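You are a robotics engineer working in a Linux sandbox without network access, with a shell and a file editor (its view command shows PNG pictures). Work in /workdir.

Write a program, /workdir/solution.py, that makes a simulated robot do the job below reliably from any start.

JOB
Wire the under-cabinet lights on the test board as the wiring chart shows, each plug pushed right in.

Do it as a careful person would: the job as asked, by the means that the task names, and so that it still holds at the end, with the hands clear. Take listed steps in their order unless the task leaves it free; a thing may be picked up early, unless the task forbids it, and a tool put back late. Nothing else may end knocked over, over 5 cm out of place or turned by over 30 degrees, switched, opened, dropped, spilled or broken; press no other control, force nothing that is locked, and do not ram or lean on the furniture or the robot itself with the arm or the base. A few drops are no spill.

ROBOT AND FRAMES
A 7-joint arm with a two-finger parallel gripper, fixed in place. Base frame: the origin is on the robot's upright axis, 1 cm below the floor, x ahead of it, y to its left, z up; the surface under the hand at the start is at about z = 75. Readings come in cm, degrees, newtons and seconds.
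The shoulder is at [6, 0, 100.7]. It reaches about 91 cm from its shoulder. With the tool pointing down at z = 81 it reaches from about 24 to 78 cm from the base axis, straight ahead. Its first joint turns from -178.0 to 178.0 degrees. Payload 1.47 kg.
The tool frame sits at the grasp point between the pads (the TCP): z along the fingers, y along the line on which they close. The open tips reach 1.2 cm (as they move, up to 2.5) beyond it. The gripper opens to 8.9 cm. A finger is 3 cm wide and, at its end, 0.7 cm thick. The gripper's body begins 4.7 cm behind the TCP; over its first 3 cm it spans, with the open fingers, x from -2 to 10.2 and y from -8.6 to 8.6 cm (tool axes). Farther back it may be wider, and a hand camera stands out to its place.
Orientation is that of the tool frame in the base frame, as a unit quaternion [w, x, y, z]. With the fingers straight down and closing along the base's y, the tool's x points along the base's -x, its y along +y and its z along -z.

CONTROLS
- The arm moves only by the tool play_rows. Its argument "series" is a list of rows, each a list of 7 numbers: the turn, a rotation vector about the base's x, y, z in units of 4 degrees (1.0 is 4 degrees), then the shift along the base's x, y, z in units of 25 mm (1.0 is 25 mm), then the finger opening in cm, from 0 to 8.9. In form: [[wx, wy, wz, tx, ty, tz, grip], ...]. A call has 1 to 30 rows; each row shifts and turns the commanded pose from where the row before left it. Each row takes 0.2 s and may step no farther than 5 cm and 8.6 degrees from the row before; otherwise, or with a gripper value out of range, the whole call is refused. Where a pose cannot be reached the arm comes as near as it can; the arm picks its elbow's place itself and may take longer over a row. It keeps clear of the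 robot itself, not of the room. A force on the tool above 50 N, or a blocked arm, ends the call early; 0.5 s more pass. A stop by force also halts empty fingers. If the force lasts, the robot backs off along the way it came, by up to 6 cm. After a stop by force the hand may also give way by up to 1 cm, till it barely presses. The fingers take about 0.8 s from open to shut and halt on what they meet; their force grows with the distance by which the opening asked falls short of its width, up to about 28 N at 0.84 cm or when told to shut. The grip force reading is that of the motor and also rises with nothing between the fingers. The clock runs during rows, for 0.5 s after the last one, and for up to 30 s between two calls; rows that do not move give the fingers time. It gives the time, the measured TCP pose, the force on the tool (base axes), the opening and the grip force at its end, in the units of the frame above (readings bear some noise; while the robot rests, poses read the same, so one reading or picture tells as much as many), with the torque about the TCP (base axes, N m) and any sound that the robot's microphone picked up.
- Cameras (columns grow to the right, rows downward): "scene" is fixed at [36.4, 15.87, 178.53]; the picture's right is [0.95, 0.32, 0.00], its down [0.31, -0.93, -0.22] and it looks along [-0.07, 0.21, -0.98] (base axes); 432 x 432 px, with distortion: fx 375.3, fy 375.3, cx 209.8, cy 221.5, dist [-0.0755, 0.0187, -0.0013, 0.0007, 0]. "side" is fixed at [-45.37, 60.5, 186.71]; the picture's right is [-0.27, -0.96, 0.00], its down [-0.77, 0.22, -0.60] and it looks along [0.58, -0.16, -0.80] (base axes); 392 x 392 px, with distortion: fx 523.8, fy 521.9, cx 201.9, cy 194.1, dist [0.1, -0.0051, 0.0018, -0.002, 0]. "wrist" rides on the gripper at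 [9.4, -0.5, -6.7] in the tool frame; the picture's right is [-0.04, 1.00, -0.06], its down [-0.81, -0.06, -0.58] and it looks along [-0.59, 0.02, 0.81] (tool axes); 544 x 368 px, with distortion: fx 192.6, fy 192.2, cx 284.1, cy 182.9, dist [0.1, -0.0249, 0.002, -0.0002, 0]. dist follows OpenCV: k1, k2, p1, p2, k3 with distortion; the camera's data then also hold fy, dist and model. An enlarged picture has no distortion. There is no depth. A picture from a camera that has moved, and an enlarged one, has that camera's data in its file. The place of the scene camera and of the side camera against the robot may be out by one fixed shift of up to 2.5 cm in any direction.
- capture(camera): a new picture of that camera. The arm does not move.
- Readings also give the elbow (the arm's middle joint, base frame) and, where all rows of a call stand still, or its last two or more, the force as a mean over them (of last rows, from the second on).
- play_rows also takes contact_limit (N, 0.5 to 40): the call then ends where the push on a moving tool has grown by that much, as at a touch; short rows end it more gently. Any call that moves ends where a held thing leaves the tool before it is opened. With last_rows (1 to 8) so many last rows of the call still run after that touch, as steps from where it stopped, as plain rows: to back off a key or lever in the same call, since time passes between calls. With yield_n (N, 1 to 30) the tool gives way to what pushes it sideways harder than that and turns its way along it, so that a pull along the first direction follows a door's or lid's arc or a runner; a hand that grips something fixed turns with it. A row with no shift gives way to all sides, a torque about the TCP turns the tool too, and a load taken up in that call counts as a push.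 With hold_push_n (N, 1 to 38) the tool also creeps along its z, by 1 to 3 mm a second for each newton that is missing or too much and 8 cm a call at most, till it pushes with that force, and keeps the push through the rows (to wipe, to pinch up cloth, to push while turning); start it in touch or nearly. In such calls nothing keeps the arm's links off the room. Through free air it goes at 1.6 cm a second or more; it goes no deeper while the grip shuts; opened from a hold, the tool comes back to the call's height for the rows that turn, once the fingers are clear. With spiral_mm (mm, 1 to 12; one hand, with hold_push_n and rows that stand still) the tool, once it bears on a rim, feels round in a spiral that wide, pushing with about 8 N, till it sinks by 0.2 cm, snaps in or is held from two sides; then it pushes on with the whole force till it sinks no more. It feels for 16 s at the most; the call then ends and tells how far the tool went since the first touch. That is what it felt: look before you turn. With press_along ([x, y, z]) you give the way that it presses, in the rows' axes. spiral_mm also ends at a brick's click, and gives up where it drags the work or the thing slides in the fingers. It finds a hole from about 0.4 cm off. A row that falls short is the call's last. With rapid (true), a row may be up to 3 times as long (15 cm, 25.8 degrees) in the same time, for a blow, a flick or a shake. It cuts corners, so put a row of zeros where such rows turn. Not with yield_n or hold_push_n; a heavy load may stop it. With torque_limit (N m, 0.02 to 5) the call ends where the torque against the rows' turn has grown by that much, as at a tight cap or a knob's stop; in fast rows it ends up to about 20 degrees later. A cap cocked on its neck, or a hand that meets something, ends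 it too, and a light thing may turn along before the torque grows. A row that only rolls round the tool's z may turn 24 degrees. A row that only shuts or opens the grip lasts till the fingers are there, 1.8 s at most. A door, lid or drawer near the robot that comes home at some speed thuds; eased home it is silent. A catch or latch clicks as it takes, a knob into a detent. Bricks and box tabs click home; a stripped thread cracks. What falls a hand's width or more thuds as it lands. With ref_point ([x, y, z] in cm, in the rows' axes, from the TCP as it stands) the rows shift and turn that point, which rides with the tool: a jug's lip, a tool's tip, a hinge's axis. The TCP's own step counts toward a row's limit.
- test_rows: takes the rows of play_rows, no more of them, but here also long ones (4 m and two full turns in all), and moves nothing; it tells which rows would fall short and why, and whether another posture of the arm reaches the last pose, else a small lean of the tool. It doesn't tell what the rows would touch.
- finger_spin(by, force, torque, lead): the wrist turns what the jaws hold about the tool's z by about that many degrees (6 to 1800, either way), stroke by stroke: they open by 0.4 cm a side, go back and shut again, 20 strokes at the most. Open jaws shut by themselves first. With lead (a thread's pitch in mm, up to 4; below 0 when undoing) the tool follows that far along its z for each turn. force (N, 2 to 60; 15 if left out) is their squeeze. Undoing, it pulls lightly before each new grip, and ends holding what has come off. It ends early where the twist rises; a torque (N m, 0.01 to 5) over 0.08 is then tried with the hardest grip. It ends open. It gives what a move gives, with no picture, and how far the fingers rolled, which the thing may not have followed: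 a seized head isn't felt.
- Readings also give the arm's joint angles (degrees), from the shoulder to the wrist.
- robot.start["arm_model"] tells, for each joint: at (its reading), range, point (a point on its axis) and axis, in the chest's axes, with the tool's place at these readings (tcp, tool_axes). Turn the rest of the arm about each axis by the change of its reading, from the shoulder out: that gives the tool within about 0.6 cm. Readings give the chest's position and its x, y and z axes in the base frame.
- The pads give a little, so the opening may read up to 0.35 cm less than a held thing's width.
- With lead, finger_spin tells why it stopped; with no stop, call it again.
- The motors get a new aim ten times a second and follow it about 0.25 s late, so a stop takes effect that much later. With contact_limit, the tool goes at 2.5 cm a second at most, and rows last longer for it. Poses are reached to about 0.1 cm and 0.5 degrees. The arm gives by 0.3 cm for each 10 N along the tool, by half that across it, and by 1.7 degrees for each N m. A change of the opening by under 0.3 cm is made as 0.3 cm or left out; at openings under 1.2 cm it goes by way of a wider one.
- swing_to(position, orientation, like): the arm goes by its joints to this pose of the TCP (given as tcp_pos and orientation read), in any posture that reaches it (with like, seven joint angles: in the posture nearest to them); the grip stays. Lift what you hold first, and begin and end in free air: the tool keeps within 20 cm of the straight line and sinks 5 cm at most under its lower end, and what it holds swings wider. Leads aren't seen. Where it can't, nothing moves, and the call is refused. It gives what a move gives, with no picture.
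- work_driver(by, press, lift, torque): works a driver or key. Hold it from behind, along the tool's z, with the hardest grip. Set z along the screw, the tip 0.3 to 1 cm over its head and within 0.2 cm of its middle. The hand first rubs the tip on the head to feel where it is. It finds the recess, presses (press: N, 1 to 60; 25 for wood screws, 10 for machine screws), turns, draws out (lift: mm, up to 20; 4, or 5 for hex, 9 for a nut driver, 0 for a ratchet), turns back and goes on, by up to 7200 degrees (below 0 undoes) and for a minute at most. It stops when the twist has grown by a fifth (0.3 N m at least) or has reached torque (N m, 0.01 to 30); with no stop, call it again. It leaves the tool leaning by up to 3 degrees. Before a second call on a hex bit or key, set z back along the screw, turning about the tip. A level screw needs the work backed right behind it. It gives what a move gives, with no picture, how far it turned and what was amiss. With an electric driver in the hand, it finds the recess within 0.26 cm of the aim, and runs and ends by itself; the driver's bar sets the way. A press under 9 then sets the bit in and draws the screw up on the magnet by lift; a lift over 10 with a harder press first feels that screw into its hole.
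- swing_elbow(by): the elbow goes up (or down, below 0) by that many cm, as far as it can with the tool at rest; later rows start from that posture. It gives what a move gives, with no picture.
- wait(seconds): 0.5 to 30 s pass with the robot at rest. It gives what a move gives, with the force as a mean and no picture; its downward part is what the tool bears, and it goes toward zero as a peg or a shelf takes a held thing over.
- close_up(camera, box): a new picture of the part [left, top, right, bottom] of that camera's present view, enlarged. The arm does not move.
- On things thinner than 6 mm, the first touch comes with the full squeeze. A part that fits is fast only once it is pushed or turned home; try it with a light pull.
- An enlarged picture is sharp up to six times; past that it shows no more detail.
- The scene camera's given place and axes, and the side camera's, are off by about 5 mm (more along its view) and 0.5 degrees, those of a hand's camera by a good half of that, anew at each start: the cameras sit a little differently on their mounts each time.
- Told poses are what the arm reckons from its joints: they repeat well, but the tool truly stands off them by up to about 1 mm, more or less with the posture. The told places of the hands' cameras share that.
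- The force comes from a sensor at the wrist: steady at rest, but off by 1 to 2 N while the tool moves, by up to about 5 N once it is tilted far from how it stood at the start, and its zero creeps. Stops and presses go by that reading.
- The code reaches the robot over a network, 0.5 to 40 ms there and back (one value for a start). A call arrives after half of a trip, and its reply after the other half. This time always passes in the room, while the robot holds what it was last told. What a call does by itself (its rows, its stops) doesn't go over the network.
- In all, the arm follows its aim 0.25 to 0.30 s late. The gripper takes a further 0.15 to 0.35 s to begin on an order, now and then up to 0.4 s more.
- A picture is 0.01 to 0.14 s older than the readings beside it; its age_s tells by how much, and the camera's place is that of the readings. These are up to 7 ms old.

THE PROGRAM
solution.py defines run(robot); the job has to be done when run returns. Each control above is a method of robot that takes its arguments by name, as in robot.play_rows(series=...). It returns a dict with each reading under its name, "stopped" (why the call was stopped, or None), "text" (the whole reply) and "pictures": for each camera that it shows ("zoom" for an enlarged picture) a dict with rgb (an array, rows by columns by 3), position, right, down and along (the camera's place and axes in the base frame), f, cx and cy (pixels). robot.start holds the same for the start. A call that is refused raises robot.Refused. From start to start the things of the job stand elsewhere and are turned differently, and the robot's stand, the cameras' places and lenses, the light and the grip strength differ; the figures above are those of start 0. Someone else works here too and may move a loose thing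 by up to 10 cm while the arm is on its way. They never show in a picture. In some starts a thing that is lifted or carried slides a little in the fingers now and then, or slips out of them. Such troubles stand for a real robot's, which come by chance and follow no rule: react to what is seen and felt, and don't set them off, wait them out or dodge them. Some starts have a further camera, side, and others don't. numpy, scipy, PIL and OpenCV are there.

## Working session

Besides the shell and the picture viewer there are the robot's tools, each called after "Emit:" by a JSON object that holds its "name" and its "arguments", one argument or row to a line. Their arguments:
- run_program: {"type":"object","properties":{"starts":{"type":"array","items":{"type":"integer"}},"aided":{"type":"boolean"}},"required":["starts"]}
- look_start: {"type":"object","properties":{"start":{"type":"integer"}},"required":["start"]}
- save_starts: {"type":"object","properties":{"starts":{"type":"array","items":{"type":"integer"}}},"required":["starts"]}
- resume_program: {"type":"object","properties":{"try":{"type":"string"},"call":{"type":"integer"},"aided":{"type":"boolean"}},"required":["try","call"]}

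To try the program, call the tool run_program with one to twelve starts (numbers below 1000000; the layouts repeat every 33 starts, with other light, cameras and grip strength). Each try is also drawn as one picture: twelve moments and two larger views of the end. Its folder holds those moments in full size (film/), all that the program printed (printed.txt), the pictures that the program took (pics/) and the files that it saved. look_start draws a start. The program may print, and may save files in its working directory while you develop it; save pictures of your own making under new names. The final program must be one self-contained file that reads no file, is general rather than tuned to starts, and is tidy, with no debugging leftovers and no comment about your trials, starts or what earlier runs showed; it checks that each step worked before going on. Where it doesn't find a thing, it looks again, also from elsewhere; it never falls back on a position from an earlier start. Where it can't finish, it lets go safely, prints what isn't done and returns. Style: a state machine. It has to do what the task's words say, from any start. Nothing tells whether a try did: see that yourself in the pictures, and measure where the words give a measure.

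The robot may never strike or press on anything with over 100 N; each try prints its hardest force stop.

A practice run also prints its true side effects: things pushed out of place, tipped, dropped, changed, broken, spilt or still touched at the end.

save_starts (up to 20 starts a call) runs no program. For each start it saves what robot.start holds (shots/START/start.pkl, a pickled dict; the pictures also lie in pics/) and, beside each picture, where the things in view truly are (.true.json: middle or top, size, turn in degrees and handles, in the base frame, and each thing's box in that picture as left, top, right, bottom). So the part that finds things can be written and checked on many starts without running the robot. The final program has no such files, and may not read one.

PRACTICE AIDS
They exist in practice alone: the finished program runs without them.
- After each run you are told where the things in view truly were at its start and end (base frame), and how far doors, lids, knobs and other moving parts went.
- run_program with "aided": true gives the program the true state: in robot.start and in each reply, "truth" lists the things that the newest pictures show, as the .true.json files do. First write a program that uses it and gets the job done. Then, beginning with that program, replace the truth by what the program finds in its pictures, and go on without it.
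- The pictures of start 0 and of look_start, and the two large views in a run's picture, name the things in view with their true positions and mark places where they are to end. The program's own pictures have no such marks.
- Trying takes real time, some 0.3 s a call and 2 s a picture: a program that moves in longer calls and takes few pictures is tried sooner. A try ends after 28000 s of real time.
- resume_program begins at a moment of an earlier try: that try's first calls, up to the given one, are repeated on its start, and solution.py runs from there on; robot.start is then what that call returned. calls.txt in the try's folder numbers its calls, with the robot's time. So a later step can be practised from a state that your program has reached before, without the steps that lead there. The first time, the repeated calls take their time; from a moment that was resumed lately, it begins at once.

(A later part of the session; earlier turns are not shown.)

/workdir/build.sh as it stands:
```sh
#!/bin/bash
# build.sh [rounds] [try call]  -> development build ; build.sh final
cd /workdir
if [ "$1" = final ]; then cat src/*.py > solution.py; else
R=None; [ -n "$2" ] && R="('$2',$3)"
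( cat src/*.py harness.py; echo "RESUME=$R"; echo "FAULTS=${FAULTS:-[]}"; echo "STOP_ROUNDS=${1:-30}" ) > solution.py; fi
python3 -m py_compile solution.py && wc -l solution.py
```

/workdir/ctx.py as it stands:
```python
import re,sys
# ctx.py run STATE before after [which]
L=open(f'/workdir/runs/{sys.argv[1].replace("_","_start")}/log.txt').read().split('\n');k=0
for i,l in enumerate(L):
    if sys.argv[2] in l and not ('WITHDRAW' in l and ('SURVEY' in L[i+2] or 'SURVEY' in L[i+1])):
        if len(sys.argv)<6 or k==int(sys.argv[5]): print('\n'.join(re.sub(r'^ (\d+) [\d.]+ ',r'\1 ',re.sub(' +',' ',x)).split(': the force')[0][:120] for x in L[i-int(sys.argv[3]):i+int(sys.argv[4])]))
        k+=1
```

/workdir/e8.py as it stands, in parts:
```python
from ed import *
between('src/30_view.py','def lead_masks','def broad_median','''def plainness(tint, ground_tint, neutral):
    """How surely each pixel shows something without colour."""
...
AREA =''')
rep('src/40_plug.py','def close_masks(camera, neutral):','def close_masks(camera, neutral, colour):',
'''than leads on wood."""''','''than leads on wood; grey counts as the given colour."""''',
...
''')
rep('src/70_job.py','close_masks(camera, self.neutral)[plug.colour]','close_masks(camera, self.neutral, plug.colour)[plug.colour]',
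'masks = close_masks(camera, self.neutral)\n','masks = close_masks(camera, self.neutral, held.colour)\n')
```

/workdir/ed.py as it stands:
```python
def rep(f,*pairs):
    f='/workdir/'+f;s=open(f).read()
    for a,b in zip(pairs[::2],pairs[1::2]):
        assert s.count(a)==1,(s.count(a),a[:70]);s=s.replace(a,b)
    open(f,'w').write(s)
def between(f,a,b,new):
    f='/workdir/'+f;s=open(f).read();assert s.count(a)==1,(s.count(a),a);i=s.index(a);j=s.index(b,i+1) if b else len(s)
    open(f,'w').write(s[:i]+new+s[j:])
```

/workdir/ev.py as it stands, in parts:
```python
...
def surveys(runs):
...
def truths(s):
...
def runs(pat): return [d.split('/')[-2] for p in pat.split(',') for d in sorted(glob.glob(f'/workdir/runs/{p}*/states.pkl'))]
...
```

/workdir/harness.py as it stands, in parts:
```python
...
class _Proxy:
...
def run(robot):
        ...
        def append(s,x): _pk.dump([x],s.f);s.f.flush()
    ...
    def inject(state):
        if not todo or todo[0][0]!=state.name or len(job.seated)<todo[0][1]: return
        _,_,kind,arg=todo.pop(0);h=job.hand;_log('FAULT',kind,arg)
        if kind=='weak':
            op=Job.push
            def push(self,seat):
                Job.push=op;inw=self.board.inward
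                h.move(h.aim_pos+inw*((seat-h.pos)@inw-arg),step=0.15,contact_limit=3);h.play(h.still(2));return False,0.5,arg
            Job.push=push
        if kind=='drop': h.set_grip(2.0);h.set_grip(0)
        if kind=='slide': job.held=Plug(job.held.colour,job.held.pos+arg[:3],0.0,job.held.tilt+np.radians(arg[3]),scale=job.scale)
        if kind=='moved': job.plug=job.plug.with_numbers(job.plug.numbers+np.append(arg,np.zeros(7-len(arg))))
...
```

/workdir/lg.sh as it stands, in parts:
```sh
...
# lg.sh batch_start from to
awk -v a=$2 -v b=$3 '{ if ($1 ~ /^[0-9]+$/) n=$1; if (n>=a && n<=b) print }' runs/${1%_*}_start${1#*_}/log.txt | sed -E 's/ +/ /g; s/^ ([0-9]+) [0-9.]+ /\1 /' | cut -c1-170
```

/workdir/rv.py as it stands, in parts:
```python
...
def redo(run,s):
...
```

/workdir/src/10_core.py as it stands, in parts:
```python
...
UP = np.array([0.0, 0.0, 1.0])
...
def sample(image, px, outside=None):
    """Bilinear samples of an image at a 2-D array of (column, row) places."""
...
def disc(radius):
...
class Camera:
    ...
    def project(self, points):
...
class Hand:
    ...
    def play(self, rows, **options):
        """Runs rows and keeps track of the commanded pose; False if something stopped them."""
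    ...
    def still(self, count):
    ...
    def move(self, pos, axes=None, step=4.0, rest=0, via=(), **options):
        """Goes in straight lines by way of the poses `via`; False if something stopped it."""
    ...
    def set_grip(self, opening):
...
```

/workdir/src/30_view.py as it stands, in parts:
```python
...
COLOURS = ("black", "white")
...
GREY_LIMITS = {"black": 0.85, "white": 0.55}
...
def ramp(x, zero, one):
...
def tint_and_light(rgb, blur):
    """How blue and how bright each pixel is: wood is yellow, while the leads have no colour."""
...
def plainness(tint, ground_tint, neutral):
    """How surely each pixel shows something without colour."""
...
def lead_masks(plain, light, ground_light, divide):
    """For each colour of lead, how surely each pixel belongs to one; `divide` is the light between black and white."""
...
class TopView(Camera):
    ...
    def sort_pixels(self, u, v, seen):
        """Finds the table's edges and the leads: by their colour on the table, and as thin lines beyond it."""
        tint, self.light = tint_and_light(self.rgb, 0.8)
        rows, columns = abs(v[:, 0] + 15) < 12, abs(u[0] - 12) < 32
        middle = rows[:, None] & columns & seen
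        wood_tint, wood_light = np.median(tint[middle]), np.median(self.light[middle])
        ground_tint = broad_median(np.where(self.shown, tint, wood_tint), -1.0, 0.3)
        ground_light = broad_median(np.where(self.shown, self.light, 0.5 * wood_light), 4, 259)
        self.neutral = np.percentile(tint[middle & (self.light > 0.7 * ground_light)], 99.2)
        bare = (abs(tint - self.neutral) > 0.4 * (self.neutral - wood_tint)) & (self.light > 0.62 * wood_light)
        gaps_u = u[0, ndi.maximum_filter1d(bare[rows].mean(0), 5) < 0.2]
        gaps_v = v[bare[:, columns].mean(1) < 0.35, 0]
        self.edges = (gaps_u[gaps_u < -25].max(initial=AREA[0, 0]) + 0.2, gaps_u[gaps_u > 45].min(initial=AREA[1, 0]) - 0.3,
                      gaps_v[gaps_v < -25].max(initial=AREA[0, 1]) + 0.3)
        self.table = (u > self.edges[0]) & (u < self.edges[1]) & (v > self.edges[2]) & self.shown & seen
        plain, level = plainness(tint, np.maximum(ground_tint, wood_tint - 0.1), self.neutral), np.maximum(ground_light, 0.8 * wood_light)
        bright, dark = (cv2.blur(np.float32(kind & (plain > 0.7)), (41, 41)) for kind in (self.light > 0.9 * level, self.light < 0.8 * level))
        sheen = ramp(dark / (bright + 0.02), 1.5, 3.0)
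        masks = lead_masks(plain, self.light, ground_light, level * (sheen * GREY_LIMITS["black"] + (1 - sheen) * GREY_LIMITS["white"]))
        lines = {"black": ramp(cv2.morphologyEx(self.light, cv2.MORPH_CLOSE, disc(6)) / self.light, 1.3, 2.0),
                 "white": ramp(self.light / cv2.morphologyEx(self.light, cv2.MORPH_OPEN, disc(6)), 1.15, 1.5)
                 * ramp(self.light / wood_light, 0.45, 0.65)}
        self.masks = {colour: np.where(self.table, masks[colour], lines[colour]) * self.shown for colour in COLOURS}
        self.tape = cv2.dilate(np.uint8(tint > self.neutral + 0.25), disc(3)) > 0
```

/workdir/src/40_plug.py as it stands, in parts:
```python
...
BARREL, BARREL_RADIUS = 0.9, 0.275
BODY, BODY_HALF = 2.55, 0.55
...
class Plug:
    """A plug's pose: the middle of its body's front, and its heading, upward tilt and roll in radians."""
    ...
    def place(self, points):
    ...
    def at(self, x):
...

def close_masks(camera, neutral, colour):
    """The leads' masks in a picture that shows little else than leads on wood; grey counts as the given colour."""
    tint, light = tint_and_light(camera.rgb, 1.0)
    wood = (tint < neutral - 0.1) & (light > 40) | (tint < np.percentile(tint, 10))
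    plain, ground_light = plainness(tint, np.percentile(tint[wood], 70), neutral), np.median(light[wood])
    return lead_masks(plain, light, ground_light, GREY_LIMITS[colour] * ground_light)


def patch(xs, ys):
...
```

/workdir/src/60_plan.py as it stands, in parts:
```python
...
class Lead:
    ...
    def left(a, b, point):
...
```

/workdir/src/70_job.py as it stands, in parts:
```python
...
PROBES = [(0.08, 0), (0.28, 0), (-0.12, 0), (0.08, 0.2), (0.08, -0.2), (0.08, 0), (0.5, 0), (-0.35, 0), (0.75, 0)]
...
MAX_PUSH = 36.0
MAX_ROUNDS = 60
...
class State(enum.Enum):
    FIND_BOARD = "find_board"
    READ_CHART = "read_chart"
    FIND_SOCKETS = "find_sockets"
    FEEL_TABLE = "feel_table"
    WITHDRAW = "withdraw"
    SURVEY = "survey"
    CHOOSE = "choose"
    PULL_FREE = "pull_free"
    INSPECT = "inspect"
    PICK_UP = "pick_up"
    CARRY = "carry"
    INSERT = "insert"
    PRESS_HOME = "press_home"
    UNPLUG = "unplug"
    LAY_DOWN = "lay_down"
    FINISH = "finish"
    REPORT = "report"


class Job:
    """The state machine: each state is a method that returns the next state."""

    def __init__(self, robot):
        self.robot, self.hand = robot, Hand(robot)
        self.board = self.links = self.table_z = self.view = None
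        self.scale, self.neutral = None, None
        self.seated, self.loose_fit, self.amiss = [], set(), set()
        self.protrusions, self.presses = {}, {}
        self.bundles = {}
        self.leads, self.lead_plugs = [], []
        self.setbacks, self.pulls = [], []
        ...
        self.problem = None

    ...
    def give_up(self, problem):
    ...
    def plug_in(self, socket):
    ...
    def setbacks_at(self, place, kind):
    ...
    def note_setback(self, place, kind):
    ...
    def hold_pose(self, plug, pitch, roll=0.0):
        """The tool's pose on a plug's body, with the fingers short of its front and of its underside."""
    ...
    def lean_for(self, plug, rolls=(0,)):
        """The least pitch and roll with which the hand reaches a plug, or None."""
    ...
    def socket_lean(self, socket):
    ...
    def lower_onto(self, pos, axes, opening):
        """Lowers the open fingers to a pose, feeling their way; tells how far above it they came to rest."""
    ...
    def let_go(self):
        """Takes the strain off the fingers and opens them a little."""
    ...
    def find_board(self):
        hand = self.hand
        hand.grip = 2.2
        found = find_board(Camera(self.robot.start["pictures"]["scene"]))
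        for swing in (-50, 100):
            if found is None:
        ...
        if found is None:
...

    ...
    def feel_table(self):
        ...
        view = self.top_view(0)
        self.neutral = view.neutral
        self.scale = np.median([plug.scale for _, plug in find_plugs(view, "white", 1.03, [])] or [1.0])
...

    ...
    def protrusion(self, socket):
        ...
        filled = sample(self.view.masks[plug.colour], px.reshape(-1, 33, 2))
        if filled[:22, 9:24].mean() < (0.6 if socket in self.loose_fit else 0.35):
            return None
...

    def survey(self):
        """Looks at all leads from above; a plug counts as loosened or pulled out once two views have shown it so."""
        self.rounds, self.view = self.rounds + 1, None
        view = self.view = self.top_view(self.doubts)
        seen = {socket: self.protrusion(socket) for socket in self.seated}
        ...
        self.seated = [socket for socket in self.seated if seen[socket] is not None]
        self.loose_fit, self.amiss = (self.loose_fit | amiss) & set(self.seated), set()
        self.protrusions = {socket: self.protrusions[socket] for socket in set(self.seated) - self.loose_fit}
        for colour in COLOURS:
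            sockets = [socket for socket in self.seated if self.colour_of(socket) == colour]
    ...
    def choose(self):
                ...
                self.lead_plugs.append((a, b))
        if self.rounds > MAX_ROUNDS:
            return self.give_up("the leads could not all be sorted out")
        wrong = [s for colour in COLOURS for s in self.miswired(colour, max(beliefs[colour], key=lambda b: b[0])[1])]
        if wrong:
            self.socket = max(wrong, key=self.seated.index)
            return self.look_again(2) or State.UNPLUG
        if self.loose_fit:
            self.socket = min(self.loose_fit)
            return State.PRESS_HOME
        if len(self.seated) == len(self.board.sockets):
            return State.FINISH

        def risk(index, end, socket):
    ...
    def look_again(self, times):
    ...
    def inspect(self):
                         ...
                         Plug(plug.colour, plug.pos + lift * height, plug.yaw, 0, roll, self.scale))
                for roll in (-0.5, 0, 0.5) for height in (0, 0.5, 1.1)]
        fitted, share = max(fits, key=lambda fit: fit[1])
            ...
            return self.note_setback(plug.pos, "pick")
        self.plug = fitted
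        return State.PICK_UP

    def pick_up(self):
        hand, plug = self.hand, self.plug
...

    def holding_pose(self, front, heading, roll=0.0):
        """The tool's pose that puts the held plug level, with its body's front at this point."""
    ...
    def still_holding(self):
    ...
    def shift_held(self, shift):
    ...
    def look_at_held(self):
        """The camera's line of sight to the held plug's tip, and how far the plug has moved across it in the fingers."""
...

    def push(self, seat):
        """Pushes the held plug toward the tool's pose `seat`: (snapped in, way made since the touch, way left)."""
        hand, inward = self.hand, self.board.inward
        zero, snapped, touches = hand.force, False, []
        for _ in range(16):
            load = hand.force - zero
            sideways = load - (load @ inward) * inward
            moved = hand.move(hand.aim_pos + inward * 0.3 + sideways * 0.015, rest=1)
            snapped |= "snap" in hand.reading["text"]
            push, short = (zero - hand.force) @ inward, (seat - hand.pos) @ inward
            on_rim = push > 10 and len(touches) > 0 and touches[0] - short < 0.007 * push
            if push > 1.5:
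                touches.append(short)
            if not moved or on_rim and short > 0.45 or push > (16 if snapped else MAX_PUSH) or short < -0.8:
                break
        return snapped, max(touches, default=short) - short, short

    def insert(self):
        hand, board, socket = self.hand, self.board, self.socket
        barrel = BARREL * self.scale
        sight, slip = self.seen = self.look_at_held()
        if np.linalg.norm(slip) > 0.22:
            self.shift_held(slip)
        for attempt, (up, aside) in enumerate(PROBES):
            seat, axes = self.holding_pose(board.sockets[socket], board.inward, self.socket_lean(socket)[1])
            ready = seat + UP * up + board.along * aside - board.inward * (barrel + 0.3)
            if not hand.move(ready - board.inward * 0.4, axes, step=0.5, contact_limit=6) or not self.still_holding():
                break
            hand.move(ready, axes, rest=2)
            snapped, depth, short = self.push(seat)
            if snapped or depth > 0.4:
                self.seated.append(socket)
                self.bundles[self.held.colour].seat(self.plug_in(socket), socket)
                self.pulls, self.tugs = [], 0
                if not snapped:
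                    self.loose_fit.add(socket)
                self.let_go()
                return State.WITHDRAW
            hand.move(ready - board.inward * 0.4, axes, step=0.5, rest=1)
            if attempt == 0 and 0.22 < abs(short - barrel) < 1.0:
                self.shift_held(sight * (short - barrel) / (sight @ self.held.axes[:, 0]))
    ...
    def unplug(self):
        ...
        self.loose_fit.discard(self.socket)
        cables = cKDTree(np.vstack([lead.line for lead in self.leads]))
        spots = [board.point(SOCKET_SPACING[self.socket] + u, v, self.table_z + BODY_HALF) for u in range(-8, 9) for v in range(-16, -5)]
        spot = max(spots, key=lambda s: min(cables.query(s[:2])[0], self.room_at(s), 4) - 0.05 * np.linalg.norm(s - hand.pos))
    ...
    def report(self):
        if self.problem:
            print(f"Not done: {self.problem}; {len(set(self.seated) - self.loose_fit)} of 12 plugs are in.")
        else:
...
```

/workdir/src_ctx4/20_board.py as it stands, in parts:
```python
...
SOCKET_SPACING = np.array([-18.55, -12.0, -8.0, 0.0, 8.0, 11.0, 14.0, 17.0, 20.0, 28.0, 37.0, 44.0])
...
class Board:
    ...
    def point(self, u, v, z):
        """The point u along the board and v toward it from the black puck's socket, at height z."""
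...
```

View /workdir/v/a.png

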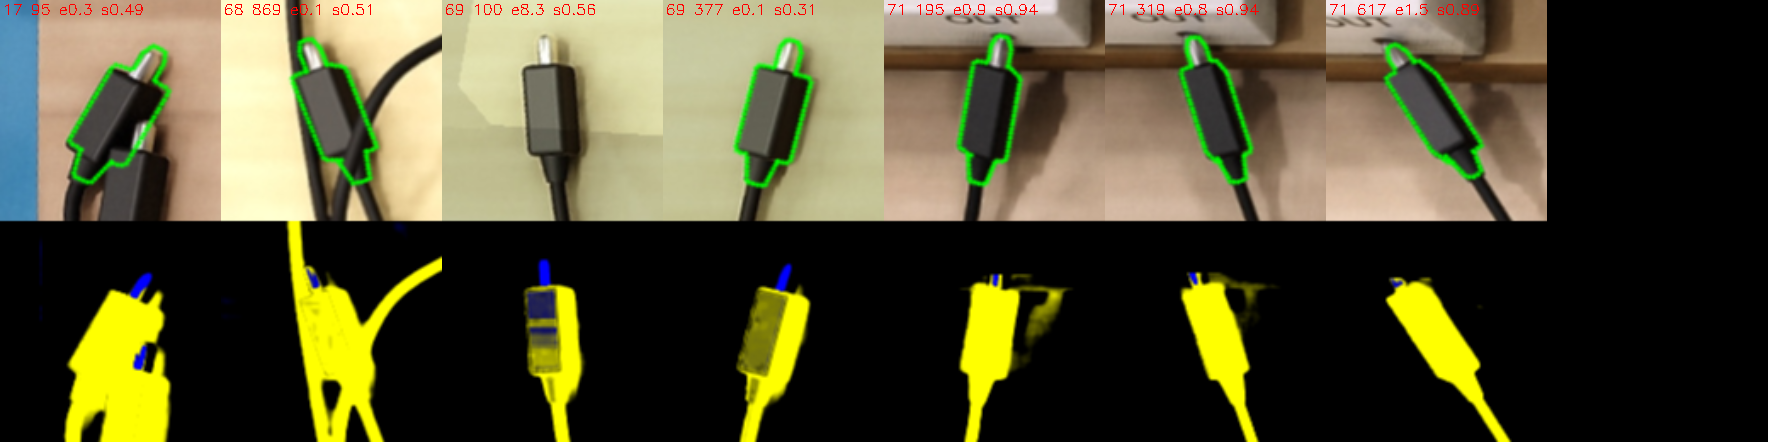

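```bash
cd /workdir && cat > t34.py <<'E'
from ev import *
o=[]
for run in runs('015_start11,015_start13,015_start15,020,021,022,023'):
    _,S,i=next(surveys([run]));T=redo(run,S[i]);tint,light=tint_and_light(T.rgb,0.8)
    m=T.table.copy();m[:130]=0;m[:,:230]=0;m[600:]=0;wl=np.median(light[m]);wt=np.median(tint[m])
    d=m&(light<0.35*wl)&(light>0.12*wl)
    tops=[]
    for t in truths(S[i]):
        if t['name'][0]=='b':
            p=Plug('',np.array(t['centre']),np.radians(t['yaw']+90));tops.append(np.median(sample(tint,T.project(p.place(patch(np.linspace(-0.7,0.7,7),(-0.15,0,0.15))+[0,0,0.55]))[None])))
    sh=m&(light<0.75*wl)&(light>0.5*wl)&(cv2.dilate(np.uint8(light<0.4*wl),disc(4))==0)
    print(run[9:].ljust(4),np.array([wt,*np.percentile(tint[sh],[50,80]),T.neutral,*np.percentile(tint[d],[50,75]),np.median(tops)]).round(2))
E
python3 t34.py
```

```text
11   [-0.28 -0.4  -0.33 -0.   -0.2  -0.1  -0.04]
13   [-0.14 -0.29 -0.21  0.02 -0.13 -0.06 -0.  ]
15   [-0.24 -0.39 -0.32 -0.01 -0.14 -0.08 -0.05]
12   [-0.28 -0.44 -0.37 -0.   -0.22 -0.14 -0.07]
14   [-0.2  -0.3  -0.19  0.01 -0.1  -0.03  0.  ]
16   [-0.27 -0.39 -0.25  0.01 -0.18 -0.1  -0.03]
17   [-0.22 -0.37 -0.32 -0.   -0.11 -0.07 -0.05]
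18   [-0.21 -0.37 -0.31 -0.06 -0.18 -0.13 -0.1 ]
19   [-0.23 -0.31 -0.22 -0.03 -0.21 -0.14 -0.07]
20   [-0.27 -0.41 -0.28 -0.   -0.24 -0.17 -0.06]
54   [-0.26 -0.42 -0.35 -0.01 -0.25 -0.14 -0.06]
55   [-0.17 -0.25 -0.21 -0.03 -0.1  -0.04  0.  ]
56   [-0.32 -0.44 -0.24  0.   -0.16 -0.05  0.01]
57   [-0.2  -0.35 -0.23  0.01 -0.1  -0.02  0.04]
58   [-0.37 -0.56 -0.42 -0.02 -0.2  -0.11 -0.06]
59   [-0.33 -0.5  -0.37 -0.04 -0.27 -0.16 -0.09]
60   [-0.26 -0.44 -0.37  0.   -0.14 -0.07 -0.  ]
165  [-0.31 -0.41 -0.31 -0.   -0.22 -0.12 -0.05]
61   [-0.28 -0.45 -0.37 -0.   -0.2  -0.12 -0.07]
62   [-0.12 -0.23 -0.15  0.05 -0.02  0.04  0.07]
63   [-0.2  -0.35 -0.21  0.05 -0.06  0.05  0.12]
64   [-0.24 -0.32 -0.25  0.01 -0.16 -0.06 -0.02]
65   [-0.27 -0.35 -0.27 -0.02 -0.14 -0.07 -0.  ]
67   [-0.15 -0.22 -0.15  0.01 -0.04  0.02  0.05]
68   [-0.24 -0.39 -0.32 -0.   -0.21 -0.14 -0.09]
69   [-0.27 -0.4  -0.35 -0.01 -0.25 -0.18 -0.13]
70   [-0.2  -0.36 -0.26  0.03 -0.1  -0.03  0.02]
71   [-0.16 -0.23 -0.17 -0.01 -0.11 -0.04  0.  ]
```

```bash
cd /workdir && cat > e9.py <<'E'
from ed import *
between('src/30_view.py','        plain, level = plainness','        lines = {','''        level, ground_tint = np.maximum(ground_light, 0.8 * wood_light), np.maximum(ground_tint, wood_tint - 0.1)
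        plain = {colour: plainness(tint, ground_tint, self.tints[colour]) for colour in COLOURS}
        dark, bright = (plain["black"] > 0.6) & (self.light < 0.8 * level), (plain["white"] > 0.7) & (self.light > 0.9 * level)
        by_black = ramp(cv2.blur(np.float32(dark), (41, 41)) / (cv2.blur(np.float32(bright), (41, 41)) + 0.02), 1.5, 3.0)
        as_black, as_white = (lead_masks(plain[c], self.light, ground_light, level * GREY_LIMITS[c]) for c in COLOURS)
        masks = {colour: by_black * as_black[colour] + (1 - by_black) * as_white[colour] for colour in COLOURS}
''')
rep('src/30_view.py','''        self.neutral = np.percentile(tint[middle & (self.light > 0.7 * ground_light)], 99.2)
        bare = (abs(tint - self.neutral) > 0.4 * (self.neutral - wood_tint))''','''        neutral = np.percentile(tint[middle & (self.light > 0.7 * ground_light)], 99.2)
        dim = tint[middle & (abs(self.light / wood_light - 0.24) < 0.12)]
        self.tints = {"black": min(np.percentile(np.append(dim, neutral), 75) + 0.04, neutral), "white": neutral}
        bare = (abs(tint - neutral) > 0.4 * (neutral - wood_tint))''','tint > self.neutral + 0.25','tint > neutral + 0.25')
rep('src/40_plug.py','def close_masks(camera, neutral, colour):','def close_masks(camera, tints, colour):','(tint < neutral - 0.1)','(tint < tints["white"] - 0.1)','70), neutral), np','70), tints[colour]), np')
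s=open('src/70_job.py').read().replace('self.neutral','self.tints').replace('view.neutral','view.tints');open('src/70_job.py','w').write(s)
E
python3 e9.py; grep -n neutral src/*.py | cut -c1-60; python3 t32.py 020,021,022,023 3 & python3 t33.py 015_start11,015_start13,020,021,022,023 3; wait
```

```text
src/30_view.py:21:def plainness(tint, ground_tint, neutral):
src/30_view.py:23:    plain = ramp((tint - ground_tint) / np
src/30_view.py:24:    return plain * cv2.erode(ramp(tint - n
src/30_view.py:70:        neutral = np.percentile(tint[middl
src/30_view.py:72:        self.tints = {"black": min(np.perc
src/30_view.py:73:        bare = (abs(tint - neutral) > 0.4 
src/30_view.py:89:        self.tape = cv2.dilate(np.uint8(ti
3
022_start62 704:w0.3/158
023_start68 523:seat6=3.3 869:seat2=3.2
023_start69 978:seat9=3.2 1046:seat9=3.3 1149:seat9=3.2 1249:seat9=3.2 1367:seat9=3.2
023_start71 195:b0.9/7 530:b0.8/4 617:b1.5/2 726:b1.0/1
plugs, wrong, doubtful traces, seats [825   5  76   7] err [0.146 0.308 0.525] weakest [0.397 0.483 0.724 0.903] false [0.    0.374 0.57 ]
```

View /workdir/v/a.png

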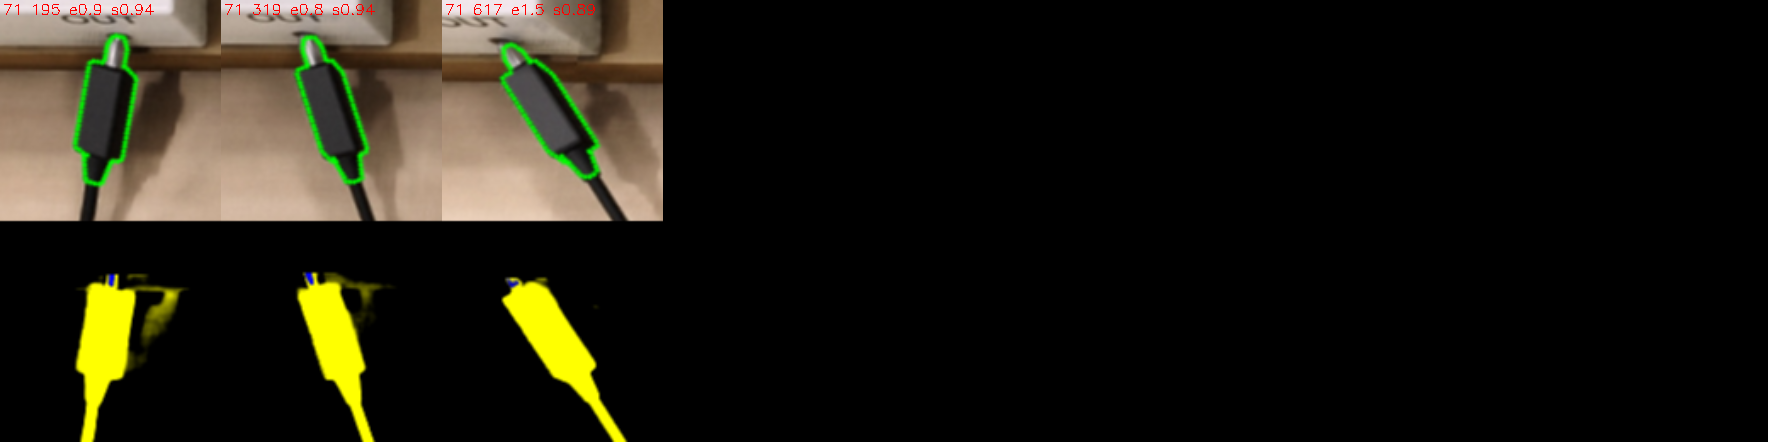

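```bash
cd /workdir && f(){ awk -v a=$2 -v n=$3 'NR>=a && NR<a+n' runs/023_start$1/log.txt | sed -E 's/ +/ /g; s/^ ([0-9]+) [0-9.]+ /\1 /; s/: the force on the tool.*//' | cut -c1-105; echo; }; f 71 39 62; grep -A14 "PRESS_HOME" runs/023_start68/log.txt | sed -E 's/ +/ /g; s/^ ([0-9]+) [0-9.]+ /\1 /; s/: the force on the tool.*//' | cut -c1-90 | awk '/PRESS|g 1\.[01]|g 0/' | head -30
```

```text
103 INSERT socket 2 t 119.6
104 [-8.02 -3.86 7.02] F [ 0.4 -0.2 0.2] g 1.12 27.4
106 [-8.01 -3.34 5.22] F [ 0.3 -0.3 0.1] g 1.12 28.1
107 [-7.92 -2.92 5.21] F [ 0.9 -0.5 0.1] g 1.12 27.9
108 [-7.86 -2.39 5.03] F [ 1.1 2.1 -3. ] g 1.12 27.4 stopped in row 6
109 [-7.86 -2.39 5.03] F [ 1.1 1.7 -3.1] g 1.12 27.5
110 [-7.86 -2.39 5.03] F [ 1.1 1.7 -3. ] g 1.12 27.7
111 [-7.85 -2.38 5.02] F [ 0.6 -0.4 0.6] g 1.72 0.1
 = [-0.12 -0. 0.09] 0.29
111 WITHDRAW socket 2 t 128.4
112 [-7.95 -2.49 24.84] F [ 0.5 -0.5 0.4] g 1.72 0.0
112 SURVEY socket 2 t 136.9
113 [ 10.07 -22.96 45.99] F [ 0.9 -0.3 0.6] g 2.2 0.1
 = [2] [] [(4, 2, array([ 0. , 51.9, 53. ])), (8, 4, array([ 0. , 40.1, 43.5]))] cpu 4.6 287 MB
128 CHOOSE socket 2 t 139.5
128 PRESS_HOME socket 2 t 139.5
129 [-7.99 -2.28 9.23] F [ 1.1 -0.1 0. ] g 1.92 0.1
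130 [-8.02 -2.39 7.34] F [ 0.4 -0.2 0.3] g 1.92 0.1
131 [-7.9 -2.33 5.95] F [ 0.3 -0.3 0.2] g 1.92 0.1
132 [-7.87 -2.35 5.72] F [0.8 0.1 0.4] g 1.92 0.1
133 [-7.89 -2.32 4.45] F [ 0.7 -0.2 0.7] g 1.92 0.1
134 [-7.91 -2.33 4.46] F [ 1.8 -0.1 0.7] g 1.12 27.7
135 [-7.9 -2.31 4.47] F [ 2.7 -6. 3.1] g 1.12 28.0
136 [-7.91 -2.28 4.5 ] F [ 3.6 -13.2 5.2] g 1.12 28.2
137 [-7.91 -2.28 4.52] F [ 3.9 -19.2 7.8] g 1.12 28.4
138 [-7.92 -2.26 4.53] F [ 4.7 -23.9 8.2] g 1.12 28.1
139 [-7.92 -2.24 4.56] F [ 5.9 -31.2 9.8] g 1.12 27.7
140 [-7.91 -2.13 4.49] F [ 4.5 -32.8 8. ] g 1.12 28.2
141 [-7.94 -1.99 4.41] F [ 3.7 -34.5 6.2] g 1.12 27.9
142 [-7.9 -1.52 4.39] F [ 2.9 -29.8 2.8] g 1.12 27.7
143 [-7.9 -1.57 4.32] F [0.7 1.4 0.6] g 1.12 27.8
144 [-7.9 -1.53 4.47] F [ 0.2 -0.3 0.2] g 1.72 0.0
144 WITHDRAW socket 2 t 166.7
145 [-7.88 -1.57 24.45] F [ 0.7 -0.6 0.4] g 1.72 0.0
145 SURVEY socket 2 t 175.3
146 [ 10.1 -22.92 46.01] F [ 0.7 -0.2 0.4] g 2.2 0.1
 = [2] [] [(4, 2, array([ 0. , 53.3, 53.5])), (8, 4, array([ 0. , 40.1, 43.3]))] cpu 4.8 288 MB
161 CHOOSE socket 2 t 177.9
161 PRESS_HOME socket 2 t 177.9
162 [-7.92 -2.26 9.32] F [ 0.9 -0.4 0.4] g 1.92 0.0
163 [-7.96 -2.39 7.29] F [0.8 0.1 0.5] g 1.92 0.2
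164 [-8. -2.36 5.98] F [ 1. -0.1 0.5] g 1.92 0.1
165 [-7.89 -2.29 5.88] F [ 0.8 -0.3 0.4] g 1.92 0.0
166 [-7.93 -2.34 4.46] F [ 0.8 -0.6 0.3] g 1.92 0.0
167 [-7.9 -2.33 4.46] F [ 2.4 -0.2 0.3] g 1.12 27.3
168 [-7.91 -2.29 4.47] F [ 3.9 -7.4 3.8] g 1.12 27.9
169 [-7.92 -2.26 4.48] F [ 4.4 -14.3 6.6] g 1.12 27.9
170 [-7.92 -2.25 4.49] F [ 5.3 -18.8 7.1] g 1.12 28.2
171 [-7.92 -2.23 4.52] F [ 5.3 -23.6 7.5] g 1.12 27.8
172 [-7.93 -2.19 4.49] F [ 6.2 -30.8 10.9] g 1.12 27.9
173 [-7.9 -2.03 4.39] F [ 5.5 -31.3 7.1] g 1.12 28.3
174 [-7.93 -1.95 4.39] F [ 5.2 -34.6 7.6] g 1.12 27.3
175 [-7.93 -1.82 4.32] F [ 4.3 -36.1 5.3] g 1.12 27.9
176 [-7.87 -1.44 4.26] F [ 3.9 -33.4 3.2] g 1.16 27.7
177 [-7.88 -1.57 4.15] F [ 3. -2.3 1. ] g 1.16 27.7
178 [-8.03 -1.57 4.22] F [ 0.4 -4.3 1.9] g 1.72 0.1
178 WITHDRAW socket 2 t 206.1
179 [-8.15 -1.56 24.55] F [ 0.9 -0.2 0.3] g 1.72 0.1
179 SURVEY socket 2 t 214.9
180 [ 10.06 -22.96 46.12] F [ 0.3 -0.3 0.7] g 2.24 0.1
 = [2] [3.34] [(4, 2, array([ 0. , 48.5, 51.7])), (8, 4, array([ 0. , 40. , 43.2]))] cpu 6.5 288 MB
195 CHOOSE socket 2 t 217.5

523 PRESS_HOME socket 6 t 522.2
529 [14.01 -2.54 4.39] F [-0.1 -0.3 -0.1] g 1.12 27.8
530 [14.02 -2.53 4.4 ] F [ 0.5 -8.5 2.9] g 1.12 27.8
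531 [14.01 -2.48 4.42] F [ 1.3 -14.2 4.3] g 1.12 28.1
532 [14.02 -2.4 4.42] F [ 1.2 -18.1 6.2] g 1.12 28.2
533 [14.01 -2.11 4.37] F [ 1.3 -18.3 4.1] g 1.12 27.9 heard: snap
534 [14.01 -2.12 4.34] F [ 0. -0.6 -0.1] g 1.12 27.9
869 PRESS_HOME socket 2 t 888.6
875 [-7.92 -2.41 4.68] F [-1. -1.2 1.7] g 1.17 27.6
876 [-7.93 -2.39 4.69] F [ 1.6 -8.2 5.3] g 1.17 28.2
877 [-7.93 -2.37 4.7 ] F [ 2.4 -15.3 7.1] g 1.17 27.9
878 [-7.92 -2.34 4.67] F [ 2.7 -19.7 7. ] g 1.17 27.9
879 [-7.93 -2.25 4.59] F [ 3.6 -24. 7.6] g 1.12 27.9
880 [-7.89 -2.19 4.54] F [ 3.4 -27. 6.5] g 1.12 28.0
881 [-7.89 -2.07 4.43] F [ 3.5 -29.4 6.5] g 1.12 27.4
882 [-7.9 -1.92 4.41] F [ 2.9 -31.6 4.8] g 1.12 27.9
883 [-7.89 -1.76 4.33] F [ 1.9 -32.9 4.5] g 1.12 28.2
1150 PRESS_HOME socket 1 t 1174.3
1156 [-11.77 -2.31 4.51] F [-2.7 0.6 0.2] g 1.12 28.4
1157 [-11.76 -2.3 4.52] F [-1.9 -3.6 1.4] g 1.12 28.2
1158 [-11.77 -2.21 4.51] F [ 0.3 -8.8 3.6] g 1.12 27.7
1159 [-11.76 -2.08 4.53] F [ 2. -13.5 5.4] g 1.12 27.9
1160 [-11.76 -1.86 4.53] F [ 0.4 -13.6 3.9] g 1.12 27.5
1161 [-11.78 -1.69 4.56] F [ 2. -17.8 5.4] g 1.12 27.8 heard: snap
1162 [-11.79 -1.72 4.53] F [-1.7 0.2 -0.2] g 1.12 27.9
```

```bash
cd /workdir && cat > t35.py <<'E'
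import glob,re,numpy as np
out=[]
for f in sorted(glob.glob('runs/0[012]*/log.txt')):
    F=[];G=[];prev=0;pop=[]
    for l in open(f):
        m=re.match(r'\s+(\d+) [\d.]+ \[([^\]]*)\] F \[([^\]]*)\] g (\S+) (\S+)(.*)',l)
        if m:
            x=-float(m[3].split()[1])
            if 'snap' in m[6]: F.append((prev,x));G.append(float(m[5]))
            prev=x
    if len(F)>3: F=np.array(F);out.append(f"{f[5:8]}/{f[14:-8]} n{len(F)} before {np.median(F[:,0]):.0f},{F[:,0].max():.0f} at {F[:,1].max():.0f} g{np.median(G):.0f}")
print(' | '.join(out))
E
python3 t35.py; grep -h -o "heard: [a-z, ]*" runs/*/log.txt | sort | uniq -c; python3 ctx.py 022_62 UNPLUG 0 16
```

```text
013/17 n10 before 15,21 at 20 g28 | 013/18 n12 before 13,22 at 19 g27 | 013/33 n10 before 16,18 at 16 g28 | 014/1 n10 before 14,21 at 18 g28 | 014/10 n12 before 12,22 at 20 g28 | 014/17 n8 before 16,20 at 19 g28 | 014/2 n11 before 15,21 at 18 g28 | 014/3 n10 before 15,17 at 20 g28 | 014/33 n10 before 13,24 at 25 g28 | 014/4 n12 before 13,22 at 18 g28 | 014/5 n9 before 14,20 at 18 g28 | 014/6 n11 before 14,21 at 18 g25 | 014/7 n11 before 16,21 at 17 g28 | 014/8 n11 before 13,21 at 18 g28 | 014/9 n11 before 15,19 at 18 g28 | 015/11 n12 before 14,19 at 20 g28 | 015/12 n11 before 11,22 at 19 g28 | 015/13 n12 before 13,20 at 17 g28 | 015/14 n13 before 14,21 at 25 g28 | 015/15 n12 before 12,19 at 16 g28 | 015/16 n12 before 16,22 at 18 g28 | 015/17 n11 before 16,22 at 19 g28 | 020/12 n12 before 13,20 at 18 g28 | 020/14 n12 before 14,18 at 18 g28 | 020/16 n12 before 16,21 at 19 g28 | 020/17 n12 before 15,23 at 23 g28 | 020/18 n12 before 13,22 at 19 g27 | 020/19 n12 before 13,23 at 19 g28 | 020/20 n12 before 16,20 at 17 g26 | 021/54 n12 before 11,21 at 20 g28 | 021/55 n12 before 11,22 at 18 g28 | 021/56 n12 before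 10,20 at 18 g28 | 021/57 n12 before 13,21 at 18 g28 | 021/58 n12 before 12,20 at 18 g27 | 021/59 n12 before 13,18 at 16 g28 | 021/60 n12 before 13,21 at 20 g28 | 022/165 n12 before 16,18 at 19 g28 | 022/61 n12 before 15,22 at 18 g28 | 022/62 n12 before 12,19 at 15 g28 | 022/63 n12 before 16,19 at 18 g28 | 022/64 n12 before 11,21 at 18 g28 | 022/65 n12 before 13,21 at 17 g28 | 022/67 n12 before 17,22 at 20 g28 | 023/68 n12 before 13,18 at 20 g28 | 023/69 n8 before 15,23 at 19 g28 | 023/70 n12 before 17,25 at 22 g27 | 023/71 n12 before 15,32 at 33 g28
      1 heard: pop
      1 heard: pop stops so far
    520 heard: snap
     19 heard: snap stops so far
      2 heard: thud
1055 UNPLUG socket 7 t 1060.3
1056 [17.06 -1.84 9.37] F [ 0. 0.3 -0.8] g 2.17 0.0
1057 [17.02 -1.84 7.29] F [-0. 0.5 -1.1] g 2.17 0.1
1058 [17.08 -1.79 6.06] F [-0.2 0.6 -0.8] g 2.17 0.0
1059 [17.07 -1.82 5.84] F [ 0. 0.4 -0.5] g 2.17 0.0
1060 [17.07 -1.8 4.58] F [-0.3 0. -0.7] g 2.17 0.1
1061 [17.09 -1.8 4.58] F [-0. -1.1 1.1] g 1.16 27.9
1062 [17.1 -4.91 4.47] F [ 0. 0.6 -0.9] g 1.16 28.5 heard: pop
1062 LAY_DOWN socket 7 t 1079.4
1063 [17.14 -4.97 6.71] F [ 0.3 0.7 -1.4] g 1.16 28.3
1064 [ 17.88 -12.28 6.73] F [ 0.4 0.3 -0.7] g 1.16 27.7
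1065 [ 17.83 -12.29 2.65] F [ 0.4 0.5 -1. ] g 1.16 27.9
1066 [ 17.82 -12.29 2.68] F [ 0.4 0.8 -0.6] g 1.16 27.7
1067 [ 17.82 -12.29 2.68] F [ 0.3 0.9 -0.6] g 1.77 0.7
1067 WITHDRAW socket 7 t 1089.3
1068 [ 17.81 -12.3 24.36] F [ 1.2 0.6 -2.5] g 1.81 1.3
```

```bash
cd /workdir && grep -l thud runs/*/log.txt; cat > e10.py <<'E'
from ed import *
J='src/70_job.py'
rep(J,'    PRESS_HOME = "press_home"\n','',
'''        self.seated, self.loose_fit, self.amiss = [], set(), set()
        self.protrusions, self.presses = {}, {}
        self.bundles = {}
''','''        self.seated, self.amiss, self.suspects = [], set(), set()
        self.protrusions, self.bundles = {}, {}
''',
"< (0.6 if socket in self.loose_fit else 0.35):","< 0.35:",
'''        self.rounds, self.view = self.rounds + 1, None
''','''        self.view = None
''',
'''        self.loose_fit, self.amiss = (self.loose_fit | amiss) & set(self.seated), set()
        self.protrusions = {socket: self.protrusions[socket] for socket in set(self.seated) - self.loose_fit}
''','''        self.suspects, self.amiss = (self.suspects | amiss) & set(self.seated), set()
        self.protrusions = {socket: self.protrusions[socket] for socket in set(self.seated) - self.suspects}
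''',
'''        if self.rounds > MAX_ROUNDS:
            return self.give_up("the leads could not all be sorted out")
''','',
'''        if wrong:
            self.socket = max(wrong, key=self.seated.index)
            return self.look_again(2) or State.UNPLUG
        if self.loose_fit:
            self.socket = min(self.loose_fit)
            return State.PRESS_HOME
        if len(self.seated) == len(self.board.sockets):
            return State.FINISH
''','''        if len(self.seated) == len(self.board.sockets) and not wrong and not self.suspects:
            return State.FINISH
        if self.rounds > MAX_ROUNDS:
            return self.give_up("the leads could not all be sorted out")
        if wrong or self.suspects:
            self.socket = max(self.suspects or wrong, key=self.seated.index)
            self.plug = self.plug_in(self.socket)
            return self.look_again(2) or State.UNPLUG
''',
'''        hand.grip = 2.2
        return State.SURVEY
''','''        hand.grip, self.rounds = 2.2, self.rounds + 1
        return State.SURVEY
''',
"for height in (0, 0.5, 1.1)]","for height in (0, 0.5, 1.1, 1.7, 2.4)]",
'''        self.plug = fitted
        return State.PICK_UP
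''','''        self.plug, gaps = fitted, np.linalg.norm(self.board.sockets - fitted.at(BARREL / 2), axis=1)
        if gaps.min() < 0.9:
            self.socket = int(gaps.argmin())
            return State.UNPLUG
        return State.PICK_UP
''',"set(self.seated) - self.loose_fit)} of 12","set(self.seated) - self.suspects)} of 12")
between(J,'    def pick_up(self):','    def holding_pose','''    def grasp(self, pitch, roll=0.0):
        """Closes the fingers on the chosen plug; False if they did not get it."""
        hand, plug, width = self.hand, self.plug, 2 * BODY_HALF * self.scale
        pos, axes = self.hold_pose(plug, pitch, roll)
        opening = width * (1 + 0.35 * abs(np.sin(2 * (plug.roll - np.radians(roll))))) + 0.55
        if self.lower_onto(pos, axes, opening) > 0.35 - 0.01 * pitch:
            return False
        hand.set_grip(0)
        if not -0.2 < hand.gap - width < 0.15:
            self.let_go()
            return False
        frame = hand.axes * [1, -1, -1]
        self.held = Plug(plug.colour, (plug.pos - hand.pos) @ frame * [1, 0, 1], 0.0,
                         np.arcsin(plug.axes[:, 0] @ frame[:, 2]), scale=self.scale)
        return True

    def pick_up(self):
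        plug = self.plug
        pitch = max(self.socket_lean(self.socket)[0] + np.degrees(plug.tilt), (self.lean_for(plug) or [30])[0])
        return State.CARRY if self.grasp(pitch) else self.note_setback(plug.pos, "pick")

''')
between(J,'    def push(self, seat):','        cables = cKDTree(np.vstack([lead.line','''    def push(self, seat):
        """Pushes the held plug toward the tool's pose `seat`; tells what came of it, and the way that was left."""
        hand, inward = self.hand, self.board.inward
        zero, outcome, touches = hand.force, Push.JAMMED, []
        for _ in range(16):
            load = hand.force - zero
            sideways = load - (load @ inward) * inward
            moved = hand.move(hand.aim_pos + inward * 0.3 + sideways * 0.015, rest=1)
            push, short = (zero - hand.force) @ inward, (seat - hand.pos) @ inward
            if "snap" in hand.reading["text"]:
                outcome = Push.HOME
            if outcome is not Push.HOME and push > 10 and short > 0.45 and touches and touches[0] - short < 0.007 * push:
                return Push.ON_RIM, short
            if not moved or push > (16 if outcome is Push.HOME else MAX_PUSH) or short < -0.8:
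                break
            if push > 1.5:
                touches.append(short)
        return outcome, short

    def insert(self):
        """Feels for the socket and pushes the plug in; it only counts once it has snapped home."""
        hand, board, socket = self.hand, self.board, self.socket
        barrel = BARREL * self.scale
        sight, slip = self.seen = self.look_at_held()
        if np.linalg.norm(slip) > 0.22:
            self.shift_held(slip)
        for attempt, (up, aside) in enumerate(np.roll(PROBES, -self.setbacks_at(board.sockets[socket], "jam"), axis=0)):
            seat, axes = self.holding_pose(board.sockets[socket], board.inward, self.socket_lean(socket)[1])
            ready = seat + UP * up + board.along * aside - board.inward * (barrel + 0.3)
            if not hand.move(ready - board.inward * 0.4, axes, step=0.5, contact_limit=6) or not self.still_holding():
                break
            hand.move(ready, axes, rest=2)
            outcome, short = self.push(seat)
            if outcome is Push.HOME:
                self.seated.append(socket)
                self.bundles[self.held.colour].seat(self.plug_in(socket), socket)
                self.pulls, self.tugs = [], 0
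                self.let_go()
                return State.WITHDRAW
            hand.move(ready - board.inward * (0.4 if outcome is Push.ON_RIM else 1.6), axes, step=0.5, rest=1)
            if outcome is Push.JAMMED:
                self.note_setback(board.sockets[socket], "jam")
                break
            if attempt == 0 and 0.22 < abs(short - barrel) < 1.0:
                self.shift_held(sight * (short - barrel) / (sight @ self.held.axes[:, 0]))
        return State.LAY_DOWN

    def sits_fast(self):
        """Tries the held plug with a light pull."""
        hand, zero = self.hand, self.hand.force
        hand.move(hand.aim_pos - self.plug.heading * 0.25, rest=2)
        return (hand.force - zero) @ self.plug.heading > 2.5 and "pop" not in hand.reading["text"]

    def unplug(self):
        """Draws a plug that is miswired or not fast out of its socket, and finds a free place for it."""
        hand, board, socket = self.hand, self.board, self.socket
        self.doubts = 0
        if not self.grasp(*self.socket_lean(socket)):
            if socket in self.suspects and hand.gap < 1.5:
                self.seated.remove(socket)
            return self.note_setback(self.plug.pos, "pick")
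        fast = socket in self.suspects and self.sits_fast()
        self.suspects.discard(socket)
        if not fast:
            hand.move(hand.pos - self.plug.heading * 3, step=0.3)
        if fast or not self.still_holding():
            self.let_go()
            return State.WITHDRAW
        self.seated = [other for other in self.seated if other != socket]
''')
rep(J,'board.point(SOCKET_SPACING[self.socket] + u','board.point(SOCKET_SPACING[socket] + u','''class Job:''','''class Push(enum.Enum):
    HOME = enum.auto()
    ON_RIM = enum.auto()
    JAMMED = enum.auto()


class Job:''')
E
python3 e10.py; grep -n "loose_fit\|press_home" src/*.py; cat seq.py; grep -h -A0 "^  = 7.*black" runs/02[0-3]*/log.txt | sed -E 's/.*\} //' | tr -d ' ' | sed 's/(0,0),//g' | tr '\n' ' '
```

```text
runs/013_start33/log.txt
runs/022_start62/log.txt
import re,sys,glob,numpy as np
from ins import traces
for d in sorted(glob.glob(f'/workdir/runs/{sys.argv[1]}*'),key=lambda d:int(d.split('start')[-1])):
    run=d.split('/')[-1];T={n:t for n,k,s,t in traces(run)};out='';k=0;L=open(d+'/log.txt').read().split('\n');st=None;mem=''
    for l in L:
        m=re.match(r'(\d+) (\w+) socket (\w+)',l)
        if m:
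            st=m[2]
            if st=='SURVEY': out+=f' [{k}]';k+=1
            if st=='INSERT':
                t=T[m[1]];f=np.array([-x[1][1]>5 for x in t],int);tries=(np.diff(f)>0).sum()
                out+=m[3]+"'"*(tries-1)+('' if any(x[2] for x in t) else '!')
            if st=='WITHDRAW': n0=int(m[1])
            if st=='SURVEY' and prev=='WITHDRAW' and int(m[1])-n0>2: out+=f'W{int(m[1])-n0}'
            prev=st
            out+={'PULL_FREE':'F','INSPECT':'i','PICK_UP':'p','CARRY':'c','PRESS_HOME':'H','UNPLUG':'U','LAY_DOWN':'L'}.get(st,'')
        elif st=='SURVEY' and l.startswith('  ='):
            for c,(n,a) in zip('bw',re.findall(r'\((\d+), \d+, array\(\[([^\]]*)\]',l)):
                a=np.array(a.split(','),float)
                if int(n)!=(4 if c=='b' else 8): out+=f'<{c}#{n}>'
                elif len(a)>1 and (a[1]-a[0]<6 or a[0]>5): out+=f'<{c}{a[0]:.0f},{a[1]:.0f}>'
            if 'MB' in l: mem=l.split('cpu')[1]
    if L[-2].startswith('RESULT'): mem+=' '+L[-2][7:].replace('[(0, 1), (2, 4), (3, 6), (5, 9), (7, 10), (8, 11)]','OK')
    mem=re.sub(r'\((0, 1|2, 4|3, 6|5, 9|7, 10|8, 11)\),? ?','+',mem)
    print(run[4:],out.replace('ipc',''),mem)
[(2,20),(0,10),(0,0)] -- [(0,0)] -- [(0,0)] -- [(0,-5)] -- [(0,20),(0,5),(0,0)] -- [(0,10),(0,0)] -- [(0,-10)] -- [(0,0)] -- [(0,0)] -- [(0,5),(0,-5)] -- [(0,0)] -- [(0,-10)] -- [(0,-10)] -- [(0,10),(0,-10)] -- [(0,5),(0,-10)] -- [(4,20),(0,15),(0,5),(0,0)] -- [(2,20),(0,10),(0,0)] -- [(0,15),(0,-10)] -- [(0,0)] -- [(0,0)] -- [(6,20),(0,20),(0,10),(0,0)] -- [(2,20),(0,10),(0,0)] -- [(0,5),(0,-5),(0,-20)] -- [(0,0)] -- [(0,0)] 
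```

```bash
cd /workdir && cat > e11.py <<'E'
from ed import *
J='src/70_job.py'
between(J,'''        self.doubts = 0
        if not self.grasp''','        cables = cKDTree(np.vstack([lead.line','''        self.doubts, suspect, others = 0, socket in self.suspects, [other for other in self.seated if other != socket]
        self.suspects.discard(socket)
        if not self.grasp(*self.socket_lean(socket)):
            self.seated = others
            return State.WITHDRAW
        fast = suspect and self.sits_fast()
        if not fast:
            hand.move(hand.pos - self.plug.heading * 3, step=0.3)
        if fast or not self.still_holding():
            self.let_go()
            return State.WITHDRAW
        self.seated = others
''')
rep(J,'''                self.seated.append(socket)
''','''                self.seated.append(socket)
                self.protrusions[socket] = BODY * self.scale + 0.12
''')
between('harness.py',"        if kind=='weak':","        if kind=='drop'",'''        if kind in ('weak','slip'):
            op=Job.push
            def push(self,seat):
                Job.push=op;inw=self.board.inward
                h.move(h.aim_pos+inw*((seat-h.pos)@inw-0.2),step=0.15,contact_limit=arg);h.play(h.still(2))
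                if kind=='weak': return Push.HOME,0.0
                h.move(h.pos);h.set_grip(1.8);h.move(h.pos+UP*3);h.set_grip(0);h.grip=0;self.held=self.held
                om=h.move;h.move=lambda *a,**k:(h.__dict__.pop('move'),True)[1]
                return Push.JAMMED,0.0
            Job.push=push
        if kind=='suspect': job.suspects.add(job.seated[arg])
''')
E
python3 e11.py; FAULTS="[('INSERT',0,'weak',5),('CHOOSE',2,'suspect',0),('INSERT',3,'slip',5),('INSERT',5,'slide',[-0.3,0,0.3,12]),('INSERT',7,'drop',0),('INSERT',9,'slide',[0,0,-0.25,-12]),('INSERT',11,'weak',6),('CHOOSE',12,'suspect',4)]" ./build.sh 36
```

```text
1873 solution.py
```

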